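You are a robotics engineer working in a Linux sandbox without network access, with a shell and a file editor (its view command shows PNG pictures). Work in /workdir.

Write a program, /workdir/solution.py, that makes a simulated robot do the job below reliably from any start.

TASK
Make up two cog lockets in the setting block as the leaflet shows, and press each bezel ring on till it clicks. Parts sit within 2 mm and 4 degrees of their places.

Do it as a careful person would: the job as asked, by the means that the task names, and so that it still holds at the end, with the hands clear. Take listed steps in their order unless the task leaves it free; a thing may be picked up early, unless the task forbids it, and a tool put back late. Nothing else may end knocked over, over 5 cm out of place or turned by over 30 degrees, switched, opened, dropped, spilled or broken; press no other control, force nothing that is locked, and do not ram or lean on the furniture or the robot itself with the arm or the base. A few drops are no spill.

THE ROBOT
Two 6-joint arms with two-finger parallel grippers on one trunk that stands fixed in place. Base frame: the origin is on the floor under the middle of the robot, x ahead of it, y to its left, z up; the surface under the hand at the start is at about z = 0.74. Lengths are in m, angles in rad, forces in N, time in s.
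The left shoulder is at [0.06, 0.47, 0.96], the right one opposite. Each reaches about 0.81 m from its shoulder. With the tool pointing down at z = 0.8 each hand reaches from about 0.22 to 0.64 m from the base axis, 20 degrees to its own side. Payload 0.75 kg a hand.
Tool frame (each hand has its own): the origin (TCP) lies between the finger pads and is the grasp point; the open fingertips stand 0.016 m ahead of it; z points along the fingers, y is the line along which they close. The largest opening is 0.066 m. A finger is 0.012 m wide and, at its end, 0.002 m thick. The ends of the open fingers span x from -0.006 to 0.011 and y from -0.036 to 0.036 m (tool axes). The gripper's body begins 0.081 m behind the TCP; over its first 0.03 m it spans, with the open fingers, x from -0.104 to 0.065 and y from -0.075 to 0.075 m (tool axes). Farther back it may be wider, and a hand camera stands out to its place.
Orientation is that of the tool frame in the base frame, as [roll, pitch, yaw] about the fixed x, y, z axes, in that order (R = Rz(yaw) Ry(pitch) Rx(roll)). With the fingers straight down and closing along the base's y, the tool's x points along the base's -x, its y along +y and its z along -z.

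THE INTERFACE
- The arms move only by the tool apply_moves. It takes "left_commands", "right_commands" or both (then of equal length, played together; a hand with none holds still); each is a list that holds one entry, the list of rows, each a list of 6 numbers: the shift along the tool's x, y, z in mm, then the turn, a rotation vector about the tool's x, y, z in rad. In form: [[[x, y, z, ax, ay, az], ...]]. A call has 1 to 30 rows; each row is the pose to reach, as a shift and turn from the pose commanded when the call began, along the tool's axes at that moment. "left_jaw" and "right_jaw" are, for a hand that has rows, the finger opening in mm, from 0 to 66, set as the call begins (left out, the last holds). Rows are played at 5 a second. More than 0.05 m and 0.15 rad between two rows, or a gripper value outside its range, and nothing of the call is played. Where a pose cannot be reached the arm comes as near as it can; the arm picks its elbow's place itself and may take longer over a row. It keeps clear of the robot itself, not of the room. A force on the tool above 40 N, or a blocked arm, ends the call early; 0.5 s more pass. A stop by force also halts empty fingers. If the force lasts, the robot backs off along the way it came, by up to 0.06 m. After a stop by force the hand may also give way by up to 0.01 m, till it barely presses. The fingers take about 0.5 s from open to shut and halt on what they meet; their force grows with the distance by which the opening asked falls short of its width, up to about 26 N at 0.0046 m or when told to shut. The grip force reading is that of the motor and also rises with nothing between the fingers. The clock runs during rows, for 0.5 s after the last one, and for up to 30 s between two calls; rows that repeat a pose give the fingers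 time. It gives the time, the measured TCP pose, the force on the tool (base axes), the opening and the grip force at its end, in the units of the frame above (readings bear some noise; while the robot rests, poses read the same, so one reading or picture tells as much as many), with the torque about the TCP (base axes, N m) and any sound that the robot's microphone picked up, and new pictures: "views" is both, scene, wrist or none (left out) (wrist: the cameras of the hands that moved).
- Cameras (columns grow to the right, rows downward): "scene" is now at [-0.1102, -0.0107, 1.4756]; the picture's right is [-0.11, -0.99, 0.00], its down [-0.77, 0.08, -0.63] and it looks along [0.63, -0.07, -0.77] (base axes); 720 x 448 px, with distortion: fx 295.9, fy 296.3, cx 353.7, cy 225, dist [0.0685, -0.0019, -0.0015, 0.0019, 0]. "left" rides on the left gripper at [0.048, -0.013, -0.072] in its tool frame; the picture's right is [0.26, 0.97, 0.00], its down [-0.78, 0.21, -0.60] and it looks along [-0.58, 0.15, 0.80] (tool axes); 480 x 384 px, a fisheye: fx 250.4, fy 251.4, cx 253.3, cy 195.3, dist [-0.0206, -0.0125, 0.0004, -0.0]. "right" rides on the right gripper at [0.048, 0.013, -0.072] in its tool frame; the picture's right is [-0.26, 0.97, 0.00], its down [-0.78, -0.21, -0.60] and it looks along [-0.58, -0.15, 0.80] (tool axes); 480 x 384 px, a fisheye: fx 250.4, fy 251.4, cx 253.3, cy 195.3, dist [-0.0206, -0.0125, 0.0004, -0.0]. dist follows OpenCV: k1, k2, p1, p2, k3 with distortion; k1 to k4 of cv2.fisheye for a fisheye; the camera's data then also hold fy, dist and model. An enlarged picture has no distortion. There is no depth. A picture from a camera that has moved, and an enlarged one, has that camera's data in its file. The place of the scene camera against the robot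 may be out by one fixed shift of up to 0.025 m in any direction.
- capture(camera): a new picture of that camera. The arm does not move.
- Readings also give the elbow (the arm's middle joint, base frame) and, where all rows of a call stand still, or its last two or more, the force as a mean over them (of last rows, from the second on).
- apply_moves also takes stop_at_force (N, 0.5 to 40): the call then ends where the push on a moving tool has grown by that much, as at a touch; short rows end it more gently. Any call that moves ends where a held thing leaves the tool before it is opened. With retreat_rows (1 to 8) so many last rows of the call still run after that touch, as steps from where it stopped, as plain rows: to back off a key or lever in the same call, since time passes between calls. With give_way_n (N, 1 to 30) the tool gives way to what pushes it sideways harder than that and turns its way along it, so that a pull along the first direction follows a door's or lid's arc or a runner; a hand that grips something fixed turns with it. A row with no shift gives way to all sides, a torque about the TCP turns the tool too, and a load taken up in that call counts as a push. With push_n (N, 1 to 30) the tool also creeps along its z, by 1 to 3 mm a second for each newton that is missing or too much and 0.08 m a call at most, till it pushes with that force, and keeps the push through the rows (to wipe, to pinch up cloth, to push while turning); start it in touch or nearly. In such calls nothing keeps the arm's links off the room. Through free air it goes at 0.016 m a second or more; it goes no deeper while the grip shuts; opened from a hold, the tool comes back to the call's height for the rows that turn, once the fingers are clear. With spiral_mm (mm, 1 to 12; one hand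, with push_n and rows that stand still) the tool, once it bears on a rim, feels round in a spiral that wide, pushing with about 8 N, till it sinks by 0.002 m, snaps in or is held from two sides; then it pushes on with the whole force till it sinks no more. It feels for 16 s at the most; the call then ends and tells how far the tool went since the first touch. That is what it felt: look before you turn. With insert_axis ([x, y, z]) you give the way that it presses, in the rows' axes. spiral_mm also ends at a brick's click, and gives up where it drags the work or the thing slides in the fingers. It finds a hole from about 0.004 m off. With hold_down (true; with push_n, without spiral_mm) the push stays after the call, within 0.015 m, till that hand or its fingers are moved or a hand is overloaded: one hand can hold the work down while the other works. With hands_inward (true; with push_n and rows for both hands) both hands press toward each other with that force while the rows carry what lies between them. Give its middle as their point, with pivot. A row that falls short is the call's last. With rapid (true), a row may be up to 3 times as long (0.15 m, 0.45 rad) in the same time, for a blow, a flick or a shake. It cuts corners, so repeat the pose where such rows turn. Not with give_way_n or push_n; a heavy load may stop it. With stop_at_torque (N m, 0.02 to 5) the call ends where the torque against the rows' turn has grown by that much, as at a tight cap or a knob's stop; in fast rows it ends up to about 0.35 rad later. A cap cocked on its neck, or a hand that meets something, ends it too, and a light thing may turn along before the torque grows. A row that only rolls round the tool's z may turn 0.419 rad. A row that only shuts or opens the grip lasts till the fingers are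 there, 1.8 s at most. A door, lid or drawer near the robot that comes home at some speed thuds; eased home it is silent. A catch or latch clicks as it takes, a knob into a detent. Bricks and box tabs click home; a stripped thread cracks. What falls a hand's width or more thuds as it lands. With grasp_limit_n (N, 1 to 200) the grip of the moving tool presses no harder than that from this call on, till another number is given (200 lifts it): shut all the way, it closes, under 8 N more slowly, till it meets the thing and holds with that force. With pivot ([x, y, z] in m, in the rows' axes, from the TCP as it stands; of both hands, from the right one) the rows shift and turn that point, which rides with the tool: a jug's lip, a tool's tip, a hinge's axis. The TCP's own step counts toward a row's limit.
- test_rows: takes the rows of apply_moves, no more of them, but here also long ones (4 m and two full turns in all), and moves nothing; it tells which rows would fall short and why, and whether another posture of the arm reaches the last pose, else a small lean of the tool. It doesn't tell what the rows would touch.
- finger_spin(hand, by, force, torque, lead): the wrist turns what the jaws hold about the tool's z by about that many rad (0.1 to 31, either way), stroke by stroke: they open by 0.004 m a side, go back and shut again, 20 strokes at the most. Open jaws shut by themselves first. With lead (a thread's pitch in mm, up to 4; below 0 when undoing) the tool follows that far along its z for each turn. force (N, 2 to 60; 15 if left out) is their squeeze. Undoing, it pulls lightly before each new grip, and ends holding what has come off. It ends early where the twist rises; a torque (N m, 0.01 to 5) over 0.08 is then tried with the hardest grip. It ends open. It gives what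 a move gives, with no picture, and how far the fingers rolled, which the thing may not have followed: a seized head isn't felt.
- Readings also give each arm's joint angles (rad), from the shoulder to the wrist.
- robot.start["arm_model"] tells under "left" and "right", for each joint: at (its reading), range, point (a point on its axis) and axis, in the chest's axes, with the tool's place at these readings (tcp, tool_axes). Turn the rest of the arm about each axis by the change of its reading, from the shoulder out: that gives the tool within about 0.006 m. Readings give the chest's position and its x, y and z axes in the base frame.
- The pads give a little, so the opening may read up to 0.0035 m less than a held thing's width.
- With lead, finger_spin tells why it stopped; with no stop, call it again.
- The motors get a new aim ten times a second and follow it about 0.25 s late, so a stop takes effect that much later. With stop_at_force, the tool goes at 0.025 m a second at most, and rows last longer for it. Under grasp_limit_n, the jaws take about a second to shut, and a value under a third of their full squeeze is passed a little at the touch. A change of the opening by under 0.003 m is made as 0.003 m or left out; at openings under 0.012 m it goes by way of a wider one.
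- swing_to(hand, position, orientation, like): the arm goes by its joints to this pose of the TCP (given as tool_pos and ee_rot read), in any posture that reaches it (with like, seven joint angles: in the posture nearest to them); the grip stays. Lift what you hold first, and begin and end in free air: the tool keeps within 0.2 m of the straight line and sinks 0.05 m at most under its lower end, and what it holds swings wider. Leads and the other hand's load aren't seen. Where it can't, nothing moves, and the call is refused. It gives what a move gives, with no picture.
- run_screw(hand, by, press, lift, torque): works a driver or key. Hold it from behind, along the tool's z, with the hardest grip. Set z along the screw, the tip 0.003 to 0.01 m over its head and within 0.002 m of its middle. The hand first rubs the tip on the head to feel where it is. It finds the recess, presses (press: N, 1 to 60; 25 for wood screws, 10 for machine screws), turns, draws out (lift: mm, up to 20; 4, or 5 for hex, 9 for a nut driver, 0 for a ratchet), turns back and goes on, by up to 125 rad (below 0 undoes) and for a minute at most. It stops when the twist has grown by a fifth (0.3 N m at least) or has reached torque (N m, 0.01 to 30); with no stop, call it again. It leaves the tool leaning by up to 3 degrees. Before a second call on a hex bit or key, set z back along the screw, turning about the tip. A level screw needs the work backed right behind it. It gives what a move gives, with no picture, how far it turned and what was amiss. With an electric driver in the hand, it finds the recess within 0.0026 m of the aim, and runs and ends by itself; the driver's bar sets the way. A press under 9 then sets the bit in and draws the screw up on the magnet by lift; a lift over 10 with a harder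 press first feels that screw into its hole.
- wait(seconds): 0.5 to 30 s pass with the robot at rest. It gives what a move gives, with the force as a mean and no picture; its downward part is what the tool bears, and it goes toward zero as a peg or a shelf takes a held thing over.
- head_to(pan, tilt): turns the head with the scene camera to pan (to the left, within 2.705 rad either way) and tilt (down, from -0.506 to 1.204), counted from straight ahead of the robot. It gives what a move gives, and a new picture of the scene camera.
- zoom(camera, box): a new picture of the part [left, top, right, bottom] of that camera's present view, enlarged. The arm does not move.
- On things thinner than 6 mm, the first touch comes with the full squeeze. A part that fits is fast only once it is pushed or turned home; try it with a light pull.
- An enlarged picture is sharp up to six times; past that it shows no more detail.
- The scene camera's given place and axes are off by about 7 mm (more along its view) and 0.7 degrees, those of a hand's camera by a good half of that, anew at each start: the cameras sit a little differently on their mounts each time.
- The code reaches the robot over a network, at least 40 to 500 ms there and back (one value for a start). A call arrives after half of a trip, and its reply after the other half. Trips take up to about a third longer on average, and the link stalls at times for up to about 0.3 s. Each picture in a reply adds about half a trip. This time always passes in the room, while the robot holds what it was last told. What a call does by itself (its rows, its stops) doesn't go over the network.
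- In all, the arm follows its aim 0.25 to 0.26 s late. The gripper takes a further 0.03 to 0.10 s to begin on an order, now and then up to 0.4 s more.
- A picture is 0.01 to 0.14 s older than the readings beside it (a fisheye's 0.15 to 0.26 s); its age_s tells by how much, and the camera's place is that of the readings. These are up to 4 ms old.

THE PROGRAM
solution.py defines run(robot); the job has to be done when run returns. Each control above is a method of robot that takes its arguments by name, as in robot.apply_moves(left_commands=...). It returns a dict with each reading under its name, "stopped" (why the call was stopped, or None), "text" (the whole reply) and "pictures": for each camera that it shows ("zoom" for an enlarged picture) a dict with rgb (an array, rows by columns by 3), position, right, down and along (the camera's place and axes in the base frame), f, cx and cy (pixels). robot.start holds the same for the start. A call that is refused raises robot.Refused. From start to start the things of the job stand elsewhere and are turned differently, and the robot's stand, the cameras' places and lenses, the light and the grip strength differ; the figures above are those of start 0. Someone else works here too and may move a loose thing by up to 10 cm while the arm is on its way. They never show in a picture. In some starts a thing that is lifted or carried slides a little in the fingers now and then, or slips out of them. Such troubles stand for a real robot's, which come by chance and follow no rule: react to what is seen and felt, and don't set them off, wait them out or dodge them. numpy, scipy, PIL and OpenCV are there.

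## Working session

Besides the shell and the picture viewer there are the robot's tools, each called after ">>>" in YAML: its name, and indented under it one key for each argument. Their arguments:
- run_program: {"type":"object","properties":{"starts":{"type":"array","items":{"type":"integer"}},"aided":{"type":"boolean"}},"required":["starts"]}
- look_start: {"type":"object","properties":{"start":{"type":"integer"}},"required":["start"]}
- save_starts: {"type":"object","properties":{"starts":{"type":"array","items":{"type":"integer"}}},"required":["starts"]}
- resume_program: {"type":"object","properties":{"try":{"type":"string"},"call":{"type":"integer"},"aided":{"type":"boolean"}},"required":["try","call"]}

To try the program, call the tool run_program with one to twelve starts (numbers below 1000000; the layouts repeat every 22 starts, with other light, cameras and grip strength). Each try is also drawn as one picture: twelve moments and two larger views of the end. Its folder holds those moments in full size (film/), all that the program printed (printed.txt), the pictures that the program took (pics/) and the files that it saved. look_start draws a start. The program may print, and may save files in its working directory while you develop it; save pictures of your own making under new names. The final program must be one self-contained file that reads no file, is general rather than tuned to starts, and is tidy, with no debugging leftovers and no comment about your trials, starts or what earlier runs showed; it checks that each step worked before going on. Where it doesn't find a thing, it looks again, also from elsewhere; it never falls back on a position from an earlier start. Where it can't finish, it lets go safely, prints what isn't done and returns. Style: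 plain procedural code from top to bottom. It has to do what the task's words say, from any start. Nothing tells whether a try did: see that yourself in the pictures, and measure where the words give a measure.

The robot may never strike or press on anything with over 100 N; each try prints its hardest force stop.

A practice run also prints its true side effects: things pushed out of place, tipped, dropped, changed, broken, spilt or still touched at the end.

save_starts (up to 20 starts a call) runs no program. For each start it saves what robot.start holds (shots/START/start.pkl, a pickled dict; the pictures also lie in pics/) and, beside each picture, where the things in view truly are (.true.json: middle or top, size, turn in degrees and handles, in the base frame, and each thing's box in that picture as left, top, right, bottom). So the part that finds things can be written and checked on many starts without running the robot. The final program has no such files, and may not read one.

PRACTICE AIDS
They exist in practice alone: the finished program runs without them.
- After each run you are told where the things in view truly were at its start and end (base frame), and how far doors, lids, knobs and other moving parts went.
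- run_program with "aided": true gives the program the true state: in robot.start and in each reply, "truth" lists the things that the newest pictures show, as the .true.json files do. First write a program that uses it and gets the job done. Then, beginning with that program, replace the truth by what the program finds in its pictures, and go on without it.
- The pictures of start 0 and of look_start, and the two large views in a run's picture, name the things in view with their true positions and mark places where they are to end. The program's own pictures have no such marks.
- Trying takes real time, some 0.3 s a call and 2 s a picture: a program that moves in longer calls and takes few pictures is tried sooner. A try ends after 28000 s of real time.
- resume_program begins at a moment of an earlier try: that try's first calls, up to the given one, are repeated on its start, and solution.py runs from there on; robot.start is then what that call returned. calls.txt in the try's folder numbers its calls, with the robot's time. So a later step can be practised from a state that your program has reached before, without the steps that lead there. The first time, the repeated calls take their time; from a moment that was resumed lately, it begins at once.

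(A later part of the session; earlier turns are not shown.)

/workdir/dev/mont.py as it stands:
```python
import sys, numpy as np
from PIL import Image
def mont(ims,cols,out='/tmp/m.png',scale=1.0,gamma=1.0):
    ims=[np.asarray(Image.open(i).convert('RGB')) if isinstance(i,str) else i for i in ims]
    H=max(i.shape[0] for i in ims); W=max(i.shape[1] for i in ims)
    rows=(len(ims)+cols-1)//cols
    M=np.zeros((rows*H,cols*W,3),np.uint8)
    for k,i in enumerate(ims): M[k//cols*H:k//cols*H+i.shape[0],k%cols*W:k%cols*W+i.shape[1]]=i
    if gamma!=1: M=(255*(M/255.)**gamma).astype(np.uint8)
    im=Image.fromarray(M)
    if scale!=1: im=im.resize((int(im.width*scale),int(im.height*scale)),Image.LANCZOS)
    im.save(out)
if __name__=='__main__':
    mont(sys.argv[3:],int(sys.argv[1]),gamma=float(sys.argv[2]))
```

View /workdir/start0/pics/000_scene.png

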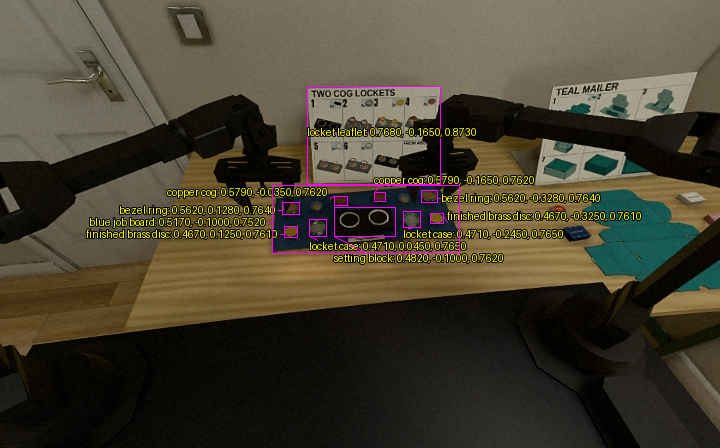

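```bash
cd /workdir; ls runs/001_start0/pics runs/005_start3/pics runs/004_start0/pics | head -120; cat shots/0/pics/000_scene.true.json | head -c 3500; cat dev/e3.py; cat dev/fing3.py dev/fing4.py
```

```text
runs/001_start0/pics:
000_left.json
000_left.png
000_right.json
000_right.png
000_scene.json
000_scene.png
001_zoom.json
001_zoom.png
002_zoom.json
002_zoom.png
003_zoom.json
003_zoom.png
004_zoom.json
004_zoom.png
005_zoom.json
005_zoom.png
006_zoom.json
006_zoom.png
007_zoom.json
007_zoom.png
008_zoom.json
008_zoom.png

runs/004_start0/pics:
000_left.json
000_left.png
000_right.json
000_right.png
000_scene.json
000_scene.png
092_zoom.json
092_zoom.png
093_zoom.json
093_zoom.png
094_zoom.json
094_zoom.png
095_zoom.json
095_zoom.png

runs/005_start3/pics:
000_left.json
000_left.png
000_right.json
000_right.png
000_scene.json
000_scene.png
005_right.json
005_right.png
006_zoom.json
006_zoom.png
010_right.json
010_right.png
011_zoom.json
011_zoom.png
014_right.json
014_right.png
015_zoom.json
015_zoom.png
019_right.json
019_right.png
020_zoom.json
020_zoom.png
024_right.json
024_right.png
025_zoom.json
025_zoom.png
029_right.json
029_right.png
030_zoom.json
030_zoom.png
039_right.json
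039_right.png
040_zoom.json
040_zoom.png
044_right.json
044_right.png
045_zoom.json
045_zoom.png
049_right.json
049_right.png
050_zoom.json
050_zoom.png
054_right.json
054_right.png
055_zoom.json
055_zoom.png
058_right.json
058_right.png
060_zoom.json
060_zoom.png
063_right.json
063_right.png
064_zoom.json
064_zoom.png
069_zoom.json
069_zoom.png
{"time_s": 0.0, "things": [{"name": "locket case", "centre": [0.471, 0.045, 0.765], "size": [0.051, 0.06, 0.012], "yaw": -90.0, "tilt": 0, "foot_top_z": [0.759, 0.77], "box": [309, 219, 326, 236]}, {"name": "finished brass disc", "centre": [0.467, 0.125, 0.761], "size": [0.04, 0.04, 0.001], "yaw": -90.0, "tilt": 0, "foot_top_z": [0.761, 0.762], "box": [284, 226, 297, 237]}, {"name": "copper cog", "centre": [0.579, -0.035, 0.762], "size": [0.039, 0.039, 0.002], "yaw": -90.0, "tilt": 0, "foot_top_z": [0.761, 0.763], "box": [334, 196, 347, 205]}, {"name": "domed lens", "centre": [0.562, 0.045, 0.765], "size": [0.04, 0.04, 0.007], "yaw": -90.0, "tilt": 0, "foot_top_z": [0.761, 0.768]}, {"name": "locket case", "centre": [0.471, -0.245, 0.765], "size": [0.051, 0.06, 0.012], "yaw": -90.0, "tilt": 0, "foot_top_z": [0.759, 0.77], "box": [403, 211, 420, 227]}, {"name": "finished brass disc", "centre": [0.467, -0.325, 0.761], "size": [0.04, 0.04, 0.001], "yaw": -90.0, "tilt": 0, "foot_top_z": [0.761, 0.762], "box": [430, 213, 443, 223]}, {"name": "copper cog", "centre": [0.579, -0.165, 0.762], "size": [0.039, 0.039, 0.002], "yaw": -90.0, "tilt": 0, "foot_top_z": [0.761, 0.763], "box": [374, 192, 385, 201]}, {"name": "domed lens", "centre": [0.562, -0.245, 0.765], "size": [0.04, 0.04, 0.007], "yaw": -90.0, "tilt": 0, "foot_top_z": [0.761, 0.768]}, {"name": "bezel ring", "centre": [0.562, 0.128, 0.764], "size": [0.051, 0.051, 0.006], "yaw": -90.0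, "tilt": 0, "foot_top_z": [0.761, 0.766], "box": [282, 202, 299, 214]}, {"name": "bezel ring", "centre": [0.562, -0.328, 0.764], "size": [0.051, 0.051, 0.006], "yaw": -90.0, "tilt": 0, "foot_top_z": [0.761, 0.766], "box": [421, 190, 437, 202]}, {"name": "setting block", "centre": [0.482, -0.1, 0.762], "size": [0.18, 0.084, 0.026], "yaw": -90.0, "tilt": 0, "foot_top_z": [0.749, 0.774], "box": [334, 207, 395, 236]}, {"name": "blue job board", "centre": [0.517, -0.1, 0.752], "size": [0.56, 0.22, 0.025], "yaw": -90.0, "tilt": 0, "foot_top_z": [0.74, 0.765], "box": [272, 185, 459, 253]}, {"name": "locket leaflet", "centre": [0.768, -0.165, 0.873], "size": [0.42, 0.193, 0.265], "yaw": -95.0, "tilt": 0, "foot_top_z": [0.74, 1.005], "box": [307, 86, 440, 184]}]}def zoom_at(h,name,P,half):
    pic=snap(name,h)['pictures'][h]
    uv=proj(pic,app(inv(cam_pose(pic)),P))[0]
    for hf in half:
        u=int(np.clip(uv[0],hf,480-hf)); v=int(np.clip(uv[1],hf*0.8,384-hf*0.8))
        snap(name,h,[u-hf,v-int(hf*0.8),u+hf,v+int(hf*0.8)])
def run(robot):
    np.set_printoptions(suppress=True,precision=4,linewidth=200)
    setup(robot); h='right'
    parts=[('case',(0.467,-0.245,0.765)),('disc',(0.467,-0.325,0.761)),('bezel',(0.562,-0.328,0.764)),('lens',(0.562,-0.245,0.765)),('cog',(0.579,-0.165,0.762)),('pocket',(0.482,-0.144,0.772))]
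    try:
        for name,P in parts:
            P=np.array(P); az=azim(h,P); d=np.array([np.cos(az),np.sin(az),0])
            R=tool_R(az,0.55)@np.diag([-1,-1,1.])
            p=P-0.035*d; p[2]=0.80 if name!='pocket' else 0.81
            if name in('cog',): p[2]=0.81
            go(h,R,p+[0,0,0.04]); go(h,R,p,hold=3); report(h,name)
            zoom_at(h,name,P,[75])
        p=(0.45,-0.2,0.95)
        go(h,R,p)
        go(h,tool_R(azim(h,p)+0.25,0.25),p,q7=2.8)
        for name,P in parts:
            P=np.array(P); az=azim(h,P)
            R=tool_R(az+0.25,0.5)
            p=P+[0,0,0.03]
            go(h,R,p+[0,0,0.04]); go(h,R,p,hold=3); report(h,name)
            zoom_at(h,name,P,[90])
        p=(0.35,-0.3,0.95)
        go(h,R,p)
        snap('leaf','scene',[365,135,445,185])
    finally:
        dump()
from fing import *
O=pickle.load(open('/tmp/outl.pkl','rb'))
ids=[d[0] for d in data[::3]]
tri={'0right':(4.4,.7,15.9),'0left':(-1.4,2.3,12.4),'1right':(-1.4,1.6,18.4),'1left':(.7,1.2,11.2),'2right':(-4.2,.2,24),'2left':(1,-.4,10.1),'4right':(-6.7,-3.7,24.1),'4left':(-4.8,-2.9,18.4)}
X={k:np.r_[np.array([-.0008,0,.016])-np.array(tri[k])/1000,0,0,0] for k in ids}
g=dict(xa=.0095,xb=-.0008,ya=0,yb=0,za=.016,zb=.016,t=.001,dx2=-.39,dy2=0,dx3=.1,dy3=.5)
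keys=['ya','yb','zb','t','dx2','dy2','dx3','dy3','xa']
def unpack(v):
    gg=dict(g)
    for k,u in zip(keys,v): gg[k]=u
    return gg,{k:v[len(keys)+6*i:][:6] for i,k in enumerate(ids)}
def f0(v):
    gg,XX=unpack(v); out=[]
    for d,o in zip(data,O):
        C=curves(gg,d[2]); Ti=inv(delta(d[4],XX[d[0]],d[4][:3,3]))
        for s,k0 in((1,0),(-1,3)):
            near=(s==1)==(d[1]=='right')
            for j in range(3):
                if near and j<2 and d[2]<0.05: continue
                uv=proj(d[3],app(Ti,C[k0+j][1][0][[0,-1]])); t=(uv[1]-uv[0])/np.linalg.norm(uv[1]-uv[0]); P=o[s][j]-uv[0]
                out.append(t[0]*P[:,1]-t[1]*P[:,0])
    for k in ids: out.append(XX[k][3:]/.005)
    return np.concatenate(out)
v=np.r_[[g[k] for k in keys],np.concatenate([X[k] for k in ids])]
s=least_squares(f0,v,x_scale='jac',max_nfev=10); s=least_squares(f0,s.x,x_scale='jac',max_nfev=25,loss='soft_l1',f_scale=.3); g,X=unpack(s.x)
print(np.median(np.abs(s.fun)),np.percentile(np.abs(s.fun),95),{k:round(float(v),5) for k,v in g.items()})
for k in ids: print(k,X[k][:3]*1000,np.degrees(X[k][3:]))
mont([draw(d[3],delta(d[4],X[d[0]],d[4][:3,3]),[c[1][0] for c in curves(g,d[2])],2)[200:700,100:900] for d in data[:6:2]+data[-3:-2]],2)
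data=[d for d in data if d[2]>0.04]; FE=[feats(d[3]) for d in data]
g['zb']=.016; g['xa']=.0095; g['yb']=0; keys=['ya','t','dx2','dy2','dx3','dy3','xa','yb']
for it,(reach,sc) in enumerate([(6,1),(4,.5),(3,.3),(3,.3)]):
    obs=[measure(d[3],F,delta(d[4],X[d[0]],d[4][:3,3]),curves(g,d[2]),reach,.8,None,True) for d,F in zip(data,FE)]
    def f(v,parts=False):
        gg,XX=unpack(v); out=[]
        for d,M in zip(data,obs):
            C=curves(gg,d[2]); Ti=inv(delta(d[4],XX[d[0]],d[4][:3,3]))
            for m in M: out.append(((proj(d[3],app(Ti,C[m[0]][1][0][m[1]]))-m[2])*m[3]).sum(1))
        if parts: return out
        for k in ids: out.append(XX[k][3:]/.005*.3)
        return np.concatenate(out)
    v=np.r_[[g[k] for k in keys],np.concatenate([X[k] for k in ids])]
    s=least_squares(f,v,x_scale='jac',max_nfev=15,loss='soft_l1',f_scale=sc); g,X=unpack(s.x)
    print(np.median(np.abs(s.fun)),np.percentile(np.abs(s.fun),95),{k:round(float(v),5) for k,v in g.items()})
for k in ids: print(k,X[k][:3]*1000,np.degrees(X[k][3:]))
P=f(s.x,True)
for i in range(0,len(P),6): print(data[i//6][0],data[i//6][2],[f'{p[:4].mean():.1f}/{p[-4:].mean():.1f}' for p in P[i:i+6]])
from fing import *
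ids=[d[0] for d in data[::3]]
X0={'0right':[-3.515,-1.792,0.39],'0left':[0.379,-1.521,2.74],'1right':[1.1,-1.311,-2.37],'1left':[-1.554,-0.372,4.03],'2right':[3.53,-0.059,-8.185],'2left':[-1.955,-0.099,4.975],'4right':[6.478,2.548,-8.681],'4left':[2.923,2.079,-2.952]}
data=[d for d in data if d[2]>0.04]; FE=[feats(d[3]) for d in data]
for mode in ('rot','f'):
  X={k:np.r_[np.array(X0[k])/1000,0,0,0,0] for k in ids}
  g={'xa': 0.0087, 'xb': -0.0008, 'ya': 0, 'yb': 0, 'za': 0.016, 'zb': 0.016, 't': 0.00324, 'dx2': -0.36, 'dy2': 0.1, 'dx3': 0.2148, 'dy3': 0.4036}
  keys=['ya','t','dx2','dy2','dx3','dy3','xa','yb']
  def unpack(v):
    gg=dict(g)
    for k,u in zip(keys,v): gg[k]=u
    return gg,{k:v[len(keys)+7*i:][:7] for i,k in enumerate(ids)}
  def pf(p,x): return dict(p,f=p['f']*(1+x[6]))
  for it,(reach,sc) in enumerate([(12,2),(6,1),(3,.3),(3,.3)]):
    obs=[measure(pf(d[3],X[d[0]]),F,delta(d[4],X[d[0]],d[4][:3,3]),curves(g,d[2]),reach,.8,None,True) for d,F in zip(data,FE)]
    def f(v,parts=False):
        gg,XX=unpack(v); out=[]
        for d,M in zip(data,obs):
            C=curves(gg,d[2]); Ti=inv(delta(d[4],XX[d[0]],d[4][:3,3]))
            for m in M: out.append(((proj(pf(d[3],XX[d[0]]),app(Ti,C[m[0]][1][0][m[1]]))-m[2])*m[3]).sum(1))
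        if parts: return out
        for k in ids: out.append(np.r_[XX[k][3:6]/(.05 if mode=='rot' else .005)*.3,XX[k][6]*(1e4 if mode=='rot' else 3)])
        return np.concatenate(out)
    v=np.r_[[g[k] for k in keys],np.concatenate([X[k] for k in ids])]
    s=least_squares(f,v,x_scale='jac',max_nfev=15,loss='soft_l1',f_scale=sc); g,X=unpack(s.x)
  print(mode,np.median(np.abs(s.fun)),np.percentile(np.abs(s.fun),95),{k:round(float(v),5) for k,v in g.items()})
  for k in ids: print(k,X[k][:3]*1000,np.degrees(X[k][3:6]),X[k][6])
```

```bash
cd /workdir; python3 dev/mont.py 3 0.8 runs/005_start3/pics/{039_right,040_zoom,044_right,045_zoom,054_right,055_zoom,058_right,063_right,064_zoom}.png; python3 -c "
from PIL import Image
for i in range(1,9): print(Image.open(f'runs/001_start0/pics/00{i}_zoom.png').size)"
```

```text
(720, 450)
(720, 450)
(720, 450)
(720, 450)
(720, 450)
(720, 450)
(480, 480)
(480, 480)
```

View /tmp/m.png

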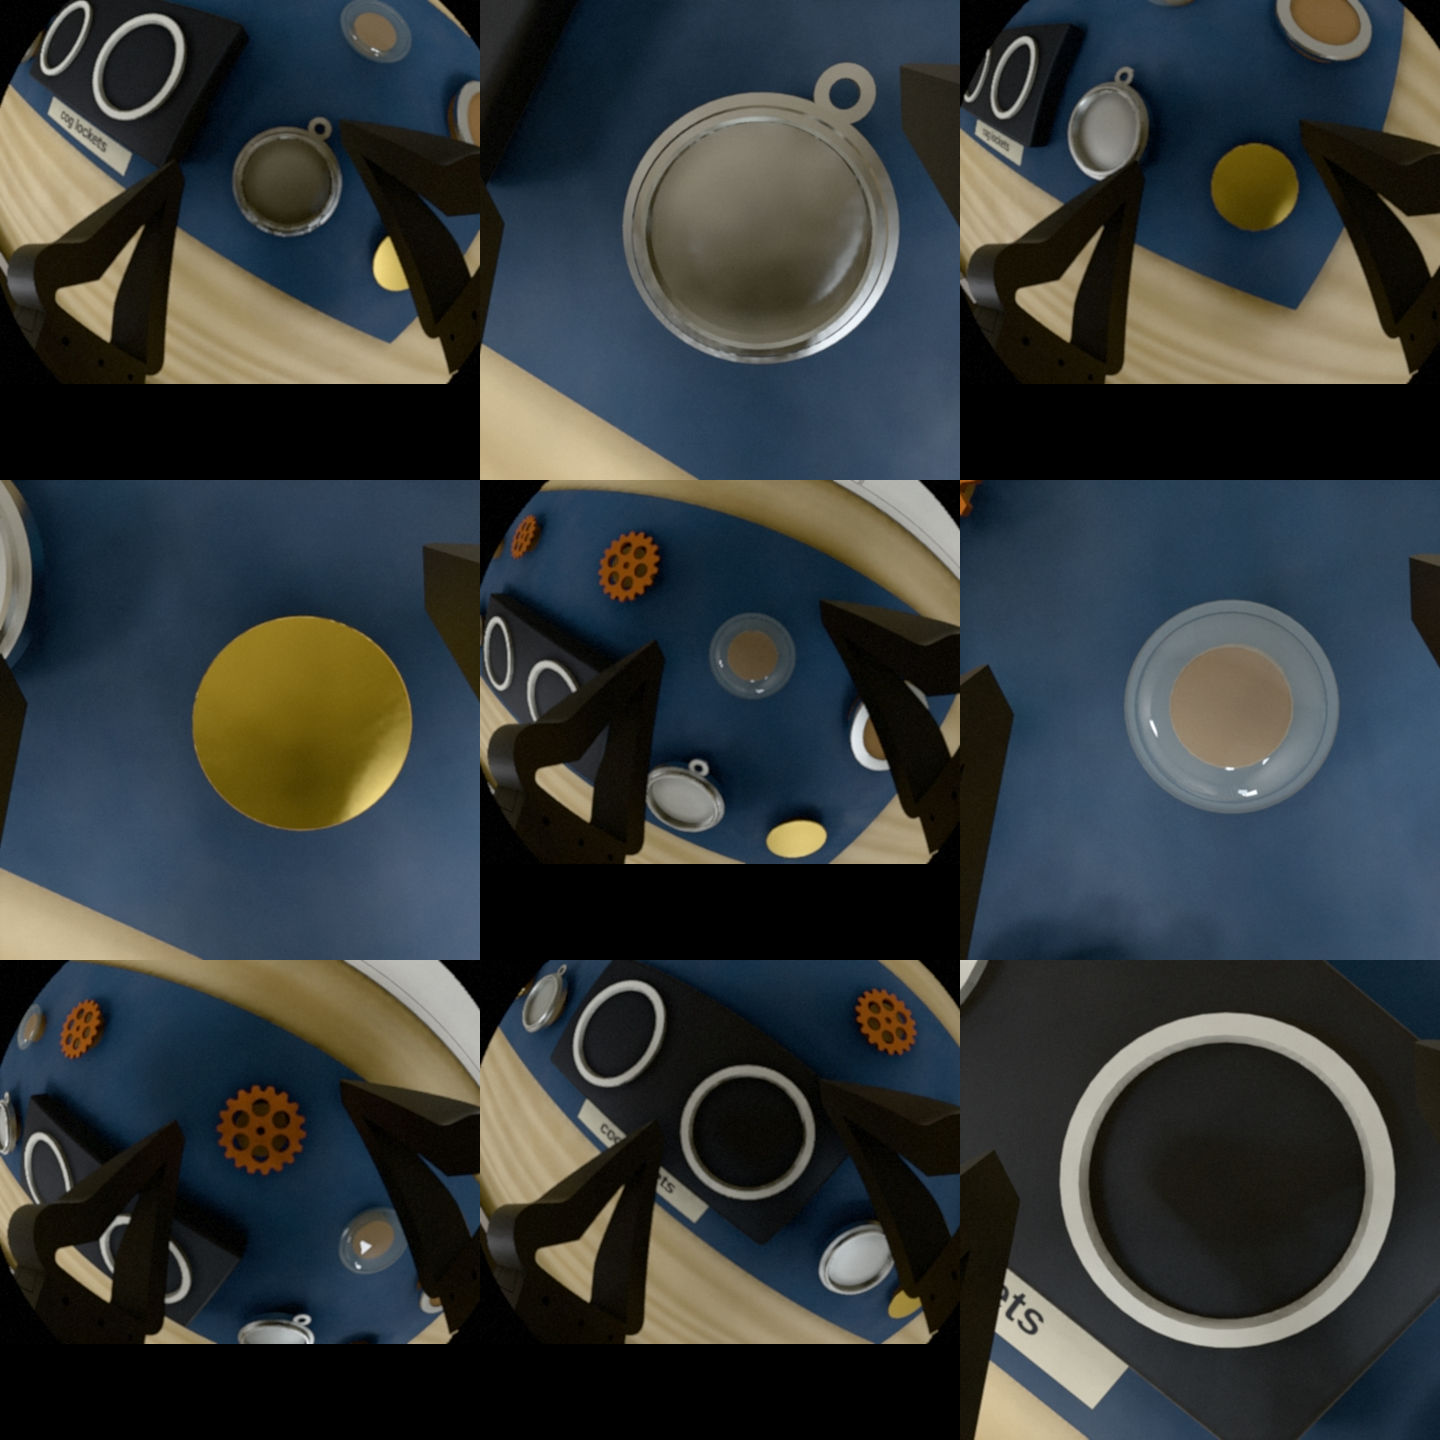

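View /workdir/runs/001_start0/pics/001_zoom.png

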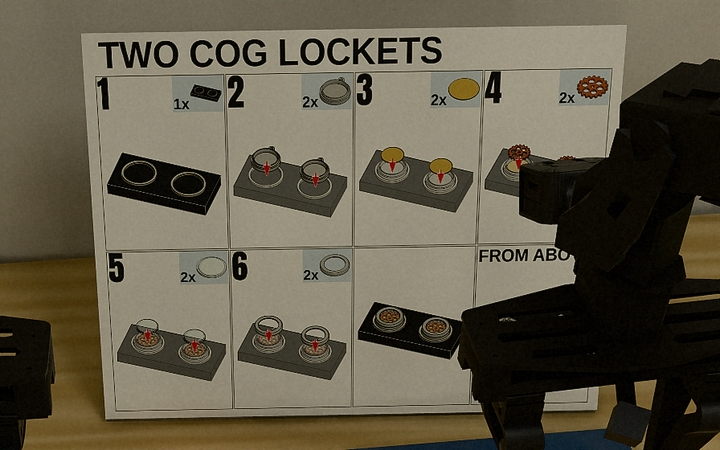

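```bash
cd /workdir; cat dev/e2.py; cut -c1-170 runs/004_start0/printed.txt | head -100
```

```text
def azim(h,p):
    return np.arctan2(p[1]-(0.47 if h=='left' else -0.47),p[0]-0.06)
def pr(h,tag):
    r=S['last']; C=fk(h,S['cmd'][h]); T=read_pose(r,h)
    print(tag,r['time_s'],np.round((T[:3,3]-C[:3,3])*1000,1),np.round(vr(T[:3,:3]@C[:3,:3].T)*1000,0),np.round((qread(h)-S['cmd'][h])*1000,1),r[h+'_joint angles'],r[h+'_contact_force'],r[h+'_grip_width'])
def run(robot):
    np.set_printoptions(suppress=True,precision=4,linewidth=200)
    setup(robot); h='right'
    try:
        p=(0.45,-0.2,0.95)
        go(h,tool_R(azim(h,p)+0.25,0.25),p,q7=2.8)
        p=(0.482,-0.144,0.82)
        go(h,tool_R(azim(h,p)+0.25,0.25),p)
        pr(h,'arr')
        for i in range(6):
            S['last']=robot.wait(seconds=1.0); pr(h,'wait')
        for i in range(10):
            go_q(h,S['cmd'][h]); pr(h,'still1')
        for i in range(6):
            go_q(h,S['cmd'][h],hold=8); pr(h,'still9')
        for i in range(6):
            go_q('left',S['cmd']['left']); pr(h,'other'); 
        for i in range(6):
            go_q(h,S['cmd'][h],jaw=40+4*(i%2)); pr(h,'jaw')
        for i in range(6):
            go_q(h,S['cmd'][h],stop_at_force=30); pr(h,'saf')
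        for i in range(6):
            S['last']=robot.wait(seconds=3.0); pr(h,'wait3')
        for i in range(12):
            p2=np.array(p)+[0,0,0.03]
            go(h,tool_R(azim(h,p)+0.25,0.25),p2)
            go(h,tool_R(azim(h,p)+0.25,0.25),p,step=0.005); pr(h,'updown')
        snap('leaf','scene',[305,85,385,135])
        snap('leaf','scene',[365,85,445,135])
        snap('leaf','scene',[365,135,445,185])
        snap('leaf','scene',[305,135,385,185])
    finally:
        dump()
arr 8.0 [-0.5 -3.   0.7] [-8. 13. -5.] [-4.4 -0.4 -4.5 -0.2 19.8  2.7] [0.628, 0.639, 0.0, 1.459, 0.093, 0.82, 2.812] [-9.6, -5.1, 1.0] 0.0661
wait 9.7 [ 0.  -2.4  0.4] [-7. 12. -5.] [-4.2  1.8 -7.4  0.1 19.5  2.8] [0.628, 0.641, 0.0, 1.456, 0.093, 0.819, 2.812] [-8.3, -5.6, 1.9] 0.0661
wait 11.3 [ 0.2 -2.1  0.5] [-7. 12. -5.] [-3.9  2.7 -9.4 -0.  20.5  3.3] [0.628, 0.641, 0.0, 1.454, 0.094, 0.819, 2.812] [-7.4, -5.7, 1.6] 0.0661
wait 13.0 [ 0.5 -1.8  0.7] [-5. 11. -5.] [-4.   2.6 -9.7  0.8 19.   2.6] [0.628, 0.641, 0.0, 1.454, 0.094, 0.819, 2.812] [-7.6, -5.6, 1.6] 0.0661
wait 14.7 [ 0.6 -1.6  0.8] [-5. 11. -4.] [ -3.9   3.1 -10.9   1.   19.9   1.7] [0.63, 0.642, 0.0, 1.452, 0.094, 0.819, 2.812] [-7.3, -4.4, 1.6] 0.0661
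wait 16.3 [ 0.8 -1.4  0.8] [-6. 10. -5.] [ -3.    3.6 -11.9  -1.9  19.6   4.6] [0.63, 0.642, 0.0, 1.452, 0.094, 0.819, 2.812] [-5.9, -4.1, 2.1] 0.0661
wait 18.0 [ 0.9 -1.3  0.7] [-5.  8. -5.] [ -3.1   3.2 -10.5  -0.8  16.7   3.6] [0.63, 0.642, 0.0, 1.45, 0.094, 0.819, 2.812] [-5.9, -3.4, 2.0] 0.0661
still1 18.8 [ 0.9 -1.2  0.7] [-5.  8. -5.] [ -3.    3.4 -10.8  -0.9  16.8   3.8] [0.63, 0.642, 0.0, 1.45, 0.094, 0.819, 2.812] [-5.5, -4.0, 1.5] 0.0661
still1 19.7 [ 0.9 -1.1  0.7] [-5.  8. -5.] [ -2.8   3.6 -11.1  -1.   16.9   4. ] [0.63, 0.642, 0.0, 1.45, 0.094, 0.819, 2.812] [-3.9, -2.8, 1.2] 0.0661
still1 20.6 [ 1.  -1.   0.7] [-5.  8. -5.] [ -2.8   4.  -11.9  -1.   17.3   4.1] [0.63, 0.642, 0.0, 1.45, 0.094, 0.819, 2.812] [-5.3, -2.9, 1.5] 0.0661
still1 21.4 [ 1.  -0.9  0.7] [-5.  8. -5.] [ -2.6   4.2 -12.2  -1.1  17.4   4.4] [0.63, 0.642, 0.0, 1.45, 0.094, 0.819, 2.812] [-4.7, -3.2, 1.7] 0.0661
still1 22.3 [ 1.1 -0.8  0.7] [-5.  8. -5.] [ -2.6   4.6 -13.   -1.1  17.8   4.5] [0.63, 0.644, 0.0, 1.45, 0.094, 0.819, 2.812] [-3.8, -3.3, 1.3] 0.0661
still1 23.2 [ 1.1 -0.8  0.7] [-5.  8. -5.] [ -2.6   4.6 -13.   -1.1  17.8   4.5] [0.63, 0.644, 0.0, 1.449, 0.094, 0.819, 2.812] [-5.2, -2.8, 0.8] 0.0661
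still1 24.1 [ 0.9 -0.6  0.7] [-5.  8. -5.] [ -2.    4.5 -12.8  -1.3  17.6   5.1] [0.63, 0.644, 0.0, 1.449, 0.094, 0.819, 2.812] [-4.1, -2.2, 1.7] 0.0661
still1 24.9 [ 0.9 -0.5  0.7] [-5.  8. -5.] [ -1.8   4.6 -13.1  -1.3  17.8   5.3] [0.63, 0.644, 0.0, 1.449, 0.094, 0.819, 2.812] [-4.0, -3.2, 1.8] 0.0661
still1 25.8 [ 1.  -0.5  0.7] [-5.  8. -5.] [ -1.9   4.9 -13.6  -1.3  18.    5.2] [0.63, 0.644, 0.0, 1.449, 0.094, 0.819, 2.812] [-3.5, -2.7, 1.6] 0.0661
still1 26.7 [ 1.  -0.4  0.6] [-5.  8. -3.] [ -2.    5.3 -14.   -0.7  18.2   2.8] [0.63, 0.644, 0.0, 1.449, 0.094, 0.819, 2.812] [-4.0, -1.9, 1.4] 0.0661
still9 29.2 [ 1.  -0.2  0.6] [-4.  8. -3.] [ -1.7   5.2 -13.6  -0.3  16.9   2.7] [0.63, 0.644, 0.0, 1.449, 0.094, 0.819, 2.812] [-3.8, -1.5, 1.4] 0.0661
still9 31.7 [ 1.  -0.1  0.6] [-4.  8. -3.] [ -1.6   5.4 -13.9  -0.4  17.    3. ] [0.63, 0.644, 0.0, 1.449, 0.094, 0.819, 2.81] [-3.0, -1.3, 1.1] 0.0661
still9 34.2 [1.2 0.  0.7] [-4.  8. -3.] [ -1.7   5.9 -15.2  -0.4  17.9   3. ] [0.63, 0.644, 0.0, 1.447, 0.094, 0.819, 2.81] [-3.2, -2.1, 1.3] 0.0661
still9 36.7 [1.3 0.1 0.6] [-4.  8. -3.] [ -1.6   6.4 -15.9  -0.4  18.    3. ] [0.632, 0.646, 0.0, 1.447, 0.094, 0.819, 2.81] [-2.5, -1.7, 0.6] 0.0661
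still9 39.1 [1.3 0.2 0.5] [-4.  8. -3.] [ -1.4   6.8 -16.2  -0.5  17.9   3.2] [0.632, 0.646, 0.0, 1.447, 0.094, 0.819, 2.81] [-2.4, -1.9, 1.0] 0.0661
still9 41.6 [1.2 0.3 0.5] [-4.  8. -3.] [ -1.2   6.7 -16.1  -0.6  17.8   3.6] [0.632, 0.646, 0.0, 1.447, 0.094, 0.819, 2.81] [-2.0, -1.1, 1.2] 0.0661
other 42.5 [1.2 0.3 0.4] [-4.  8. -3.] [ -1.2   6.9 -16.   -0.5  17.6   3.5] [0.632, 0.646, 0.0, 1.447, 0.094, 0.819, 2.81] [-1.8, -1.4, 1.5] 0.0661
other 43.4 [1.2 0.4 0.4] [-4.  8. -3.] [ -1.    7.1 -16.3  -0.6  17.7   3.7] [0.632, 0.646, 0.0, 1.447, 0.094, 0.819, 2.81] [-1.3, -1.6, 0.9] 0.0661
other 44.3 [1.2 0.4 0.4] [-4.  8. -3.] [ -1.    7.1 -16.3  -0.6  17.7   3.7] [0.632, 0.646, 0.0, 1.447, 0.094, 0.819, 2.81] [-1.1, -0.7, 1.1] 0.0661
other 45.1 [1.2 0.4 0.4] [-4.  8. -1.] [ -1.2   7.2 -16.5   0.1  18.    1.2] [0.632, 0.646, 0.0, 1.447, 0.094, 0.819, 2.81] [-0.7, -1.5, 1.1] 0.0661
other 46.0 [1.2 0.4 0.3] [-4.  8. -1.] [ -1.2   7.3 -16.4   0.1  17.7   1.1] [0.632, 0.646, 0.0, 1.447, 0.094, 0.819, 2.81] [-2.2, -1.2, 1.5] 0.0661
other 46.9 [1.2 0.5 0.3] [-4.  8. -1.] [ -1.    7.5 -16.7   0.   17.9   1.4] [0.632, 0.646, 0.0, 1.447, 0.094, 0.819, 2.81] [-1.5, -0.8, -0.3] 0.0661
jaw 47.9 [3.  0.6 0.7] [-2. -3.  1.] [ -1.4   6.5 -15.   -4.3   7.5  -0.1] [0.632, 0.646, 0.0, 1.447, 0.089, 0.81, 2.81] [3.0, 2.0, 0.9] 0.04
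jaw 49.0 [1.7 1.1 0.6] [-1.  5. -3.] [ -0.9   7.3 -16.7   1.1  14.1   2.7] [0.632, 0.646, 0.0, 1.447, 0.096, 0.813, 2.81] [-1.7, -0.1, 1.0] 0.044
jaw 49.9 [2.1 1.4 0.6] [ 1.  3. -3.] [ -1.2   7.3 -16.3   2.6  10.8   1.3] [0.632, 0.646, 0.0, 1.447, 0.096, 0.81, 2.81] [2.0, 2.3, 0.3] 0.04
jaw 51.0 [2.3 1.8 0.4] [ 3. -1. -3.] [ -0.4   6.7 -13.5   1.7   4.2   2.5] [0.632, 0.646, 0.0, 1.447, 0.096, 0.806, 2.81] [3.8, 2.8, -0.1] 0.044
jaw 52.0 [3.1 0.6 0.2] [-2. -3. -3.] [ -1.2   7.5 -14.8  -5.6   6.1   4.9] [0.632, 0.646, 0.0, 1.449, 0.089, 0.806, 2.813] [2.4, 0.3, 0.6] 0.04
jaw 52.9 [ 1.4  0.9 -0.2] [-1.  5. -5.] [ -0.6   7.5 -14.    0.7  11.1   4.9] [0.632, 0.646, 0.0, 1.449, 0.094, 0.813, 2.813] [-0.4, 0.9, 0.7] 0.044
saf 53.8 [ 1.4  0.9 -0.3] [-1.  5. -5.] [ -0.6   7.7 -14.    0.7  10.8   4.9] [0.632, 0.646, 0.0, 1.449, 0.094, 0.813, 2.813] [0.5, -0.5, 0.8] 0.044
saf 54.6 [ 1.4  0.9 -0.3] [-1.  5. -5.] [ -0.6   7.7 -14.    0.7  10.8   4.9] [0.632, 0.646, 0.0, 1.449, 0.094, 0.813, 2.813] [-0.8, -0.3, -0.1] 0.044
saf 55.5 [ 1.4  0.9 -0.3] [-1.  5. -5.] [ -0.6   7.7 -14.    0.7  10.8   4.9] [0.632, 0.646, 0.0, 1.449, 0.094, 0.813, 2.813] [0.3, -0.6, -0.3] 0.044
saf 56.4 [ 1.3  0.9 -0.4] [-3.  6. -5.] [ -0.3   8.5 -15.6  -0.4  13.5   6. ] [0.632, 0.646, 0.0, 1.449, 0.094, 0.813, 2.813] [0.4, -0.7, -0.8] 0.044
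saf 57.2 [ 1.3  0.9 -0.4] [-3.  6. -5.] [ -0.3   8.5 -15.6  -0.4  13.5   6. ] [0.632, 0.646, 0.0, 1.449, 0.094, 0.813, 2.813] [0.2, -0.4, -0.4] 0.044
saf 58.1 [ 1.3  0.9 -0.4] [-3.  6. -5.] [ -0.3   8.5 -15.6  -0.4  13.5   6. ] [0.632, 0.646, 0.0, 1.449, 0.094, 0.813, 2.813] [-1.2, 0.5, 0.4] 0.044
wait3 61.8 [ 1.2  0.9 -0.5] [-3.  6. -5.] [ -0.2   8.5 -15.1  -0.4  13.    6.1] [0.632, 0.648, 0.0, 1.449, 0.094, 0.813, 2.813] [-0.9, -0.3, -0.5] 0.044
wait3 65.5 [ 1.1  0.9 -0.6] [-1.  8. -4.] [ -0.9   8.7 -15.2   2.5  13.5   3.5] [0.632, 0.648, 0.0, 1.449, 0.096, 0.813, 2.813] [-0.9, -0.2, -0.1] 0.044
wait3 69.1 [ 1.   0.9 -0.7] [-1.  8. -4.] [ -0.7   8.7 -14.7   2.5  13.1   3.6] [0.632, 0.648, 0.0, 1.449, 0.096, 0.813, 2.813] [-0.9, -0.6, 0.4] 0.044
wait3 72.8 [ 0.9  0.9 -0.7] [-1.  8. -4.] [ -0.6   8.4 -14.2   2.4  12.9   3.7] [0.632, 0.648, 0.0, 1.449, 0.096, 0.813, 2.813] [0.1, 0.3, 1.0] 0.044
wait3 76.4 [ 1.   1.  -0.7] [-1.  8. -4.] [ -0.6   8.8 -15.    2.4  13.2   3.8] [0.632, 0.648, 0.0, 1.449, 0.096, 0.813, 2.812] [-1.0, 0.7, 0.2] 0.044
wait3 80.1 [ 0.9  1.  -0.7] [-1.  8. -4.] [ -0.4   8.6 -14.6   2.4  13.    3.9] [0.632, 0.648, 0.0, 1.449, 0.096, 0.813, 2.812] [-1.7, 0.5, -0.2] 0.044
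updown 83.0 [2.9 2.1 5.9] [ 6. -3. -6.] [ -0.7  -2.7 -16.2   1.5  12.3   6.1] [0.632, 0.635, 0.0, 1.447, 0.094, 0.813, 2.815] [1.4, 1.6, 3.3] 0.044
updown 86.0 [2.8 2.  5.2] [ 6. -3. -5.] [ -0.9  -1.9 -15.    2.1  10.4   4.4] [0.632, 0.637, 0.0, 1.447, 0.096, 0.812, 2.812] [0.9, 1.7, 3.6] 0.044
updown 89.0 [2.3 1.6 5.4] [ 6. -4. -6.] [ -0.6  -4.3 -11.3   0.8   8.7   5.6] [0.632, 0.635, 0.0, 1.45, 0.096, 0.81, 2.812] [1.7, 1.2, 3.2] 0.044
updown 91.9 [2.9 2.2 6.7] [ 6. -4. -4.] [ -0.4  -4.  -17.    0.7  14.1   4.2] [0.632, 0.635, 0.0, 1.445, 0.094, 0.817, 2.812] [1.9, 0.7, 3.2] 0.044
updown 94.9 [2.9 1.9 6.3] [ 6. -3. -7.] [ -1.   -3.8 -15.8   1.2  12.8   7. ] [0.632, 0.635, 0.0, 1.447, 0.094, 0.813, 2.817] [2.7, 1.4, 3.2] 0.044
updown 97.9 [2.8 2.4 4.9] [ 6. -3. -5.] [ -0.2  -0.7 -16.2   1.9  10.2   5.2] [0.632, 0.637, 0.0, 1.447, 0.096, 0.81, 2.812] [1.2, 1.1, 3.4] 0.044
updown 100.8 [3.4 2.4 6.4] [ 5. -5. -6.] [ -0.1  -2.1 -19.2  -1.4  14.    7.9] [0.632, 0.637, 0.0, 1.443, 0.094, 0.815, 2.813] [1.3, 1.6, 3.1] 0.044
updown 103.8 [2.5 1.7 6.8] [ 6. -2. -6.] [ -0.8  -5.5 -14.8   1.   14.5   6.4] [0.632, 0.634, 0.0, 1.449, 0.094, 0.813, 2.815] [1.9, 2.5, 3.8] 0.044
updown 106.7 [3.  2.2 6.7] [ 5. -3. -6.] [ -0.2  -3.3 -18.4  -0.5  15.6   7.2] [0.632, 0.635, 0.0, 1.443, 0.094, 0.817, 2.813] [1.6, 1.1, 3.0] 0.044
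updown 109.7 [2.5 2.  5.8] [ 6. -3. -5.] [ -0.5  -3.7 -14.1   1.9  11.1   5. ] [0.632, 0.635, 0.0, 1.449, 0.096, 0.812, 2.813] [2.0, 1.8, 3.5] 0.044
updown 112.6 [3.  2.2 6.1] [ 6. -3. -5.] [ -0.8  -2.6 -17.2   1.8  13.2   4.9] [0.632, 0.637, 0.0, 1.445, 0.094, 0.813, 2.813] [1.0, 2.0, 2.8] 0.044
updown 115.6 [2.8 2.  6.2] [ 6. -4. -6.] [ -0.4  -3.8 -15.4   0.2  12.2   6.3] [0.632, 0.635, 0.0, 1.447, 0.094, 0.813, 2.813] [1.4, 2.1, 2.9] 0.044
```

```bash
cd /workdir; python3 -c "
import sys; sys.path.insert(0,'dev')
from mont import mont
mont([f'shots/{i}/pics/000_scene.png' for i in range(12)],3,scale=0.75)
"; python3 -c "
import pickle,numpy as np
for i in range(12):
    s=pickle.load(open(f'/workdir/shots/{i}/start.pkl','rb'))
    print(i,s['left_tool_pos'],s['right_tool_pos'],s['chest position'],s['head pan, tilt'],s['left_joint angles'][6],s['right_joint angles'][6])
print(s.keys()); print(s['arm_model']['right']['range']); print({k:v for k,v in s['pictures']['right'].items() if k!='rgb'})
"
```

```text
0 [0.3326, 0.1185, 1.014] [0.3496, -0.2276, 0.9899] [0.0, 0.0001, 0.96] [-0.11, 0.885] 0.906 0.691
1 [0.2773, 0.0846, 1.0827] [0.3488, -0.2301, 1.0532] [-0.0002, -0.0001, 0.96] [-0.286, 0.958] 1.052 0.688
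2 [0.3883, 0.1511, 0.9641] [0.3161, -0.1578, 1.0446] [0.0, 0.0002, 0.96] [0.098, 0.651] 0.766 0.878
3 [0.3339, 0.117, 1.0097] [0.3445, -0.2364, 1.0183] [0.0001, 0.0001, 0.96] [0.122, 0.874] 0.909 0.682
4 [0.3359, 0.1092, 0.9992] [0.4373, -0.292, 1.0083] [-0.0, -0.0001, 0.9597] [-0.147, 0.744] 0.913 0.436
5 [0.2787, 0.0785, 1.078] [0.2942, -0.7462, 1.0122] [-0.0001, 0.0001, 0.9599] [-0.178, 0.812] 1.056 -0.864
6 [0.3239, 0.1412, 0.9933] [0.4088, -0.2387, 0.9898] [0.0001, 0.0001, 0.9601] [-0.07, 0.927] 0.89 0.578
7 [0.3304, 0.1259, 1.0336] [0.3069, -0.1768, 1.0587] [0.0001, -0.0, 0.96] [0.145, 1.063] 0.901 0.869
8 [0.3263, 0.1367, 1.0058] [0.3239, -0.1402, 1.0417] [0.0001, 0.0001, 0.9599] [-0.298, 0.96] 0.894 0.888
9 [0.2832, 0.0621, 1.0591] [0.3197, -0.1509, 1.0111] [-0.0001, 0.0001, 0.9599] [-0.082, 0.798] 1.066 0.883
10 [0.3451, 0.0758, 1.0075] [0.2629, -0.12, 1.0675] [0.0001, -0.0, 0.9602] [-0.202, 0.789] 0.941 1.04
11 [0.2676, 0.1121, 1.0665] [0.3212, -0.1467, 0.9988] [0.0001, 0.0, 0.96] [0.239, 0.763] 1.04 0.885
dict_keys(['stopped', 'text', 'time_s', 'left_tool_pos', 'left_ee_rot', 'left_contact_force', 'left_moment', 'left_grip_width', 'left_gripper_force', 'left_joint angles', 'left_elbow', 'right_tool_pos', 'right_ee_rot', 'right_contact_force', 'right_moment', 'right_grip_width', 'right_gripper_force', 'right_joint angles', 'right_elbow', 'chest position', 'chest axes', 'head pan, tilt', 'pictures', 'arm_model'])
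[[-3.05433, 3.05433], [-1.81514, 1.22173], [0.0, 0.0], [0.03491, 3.10669], [-3.05433, 3.05433], [-1.8326, 2.19911], [-3.05433, 3.05433]]
{'position': array([ 0.2734, -0.1326,  1.0721]), 'right': array([ 0.2508,  0.9679, -0.0166]), 'down': array([ 0.7831, -0.1928,  0.5912]), 'along': array([ 0.5691, -0.1613, -0.8063]), 'f': 250.4, 'cx': 253.3, 'cy': 195.3, 'fy': 251.4, 'dist': array([-0.0206, -0.0125,  0.0004, -0.    ]), 'model': 'fisheye', 'age_s': 0.175}
```

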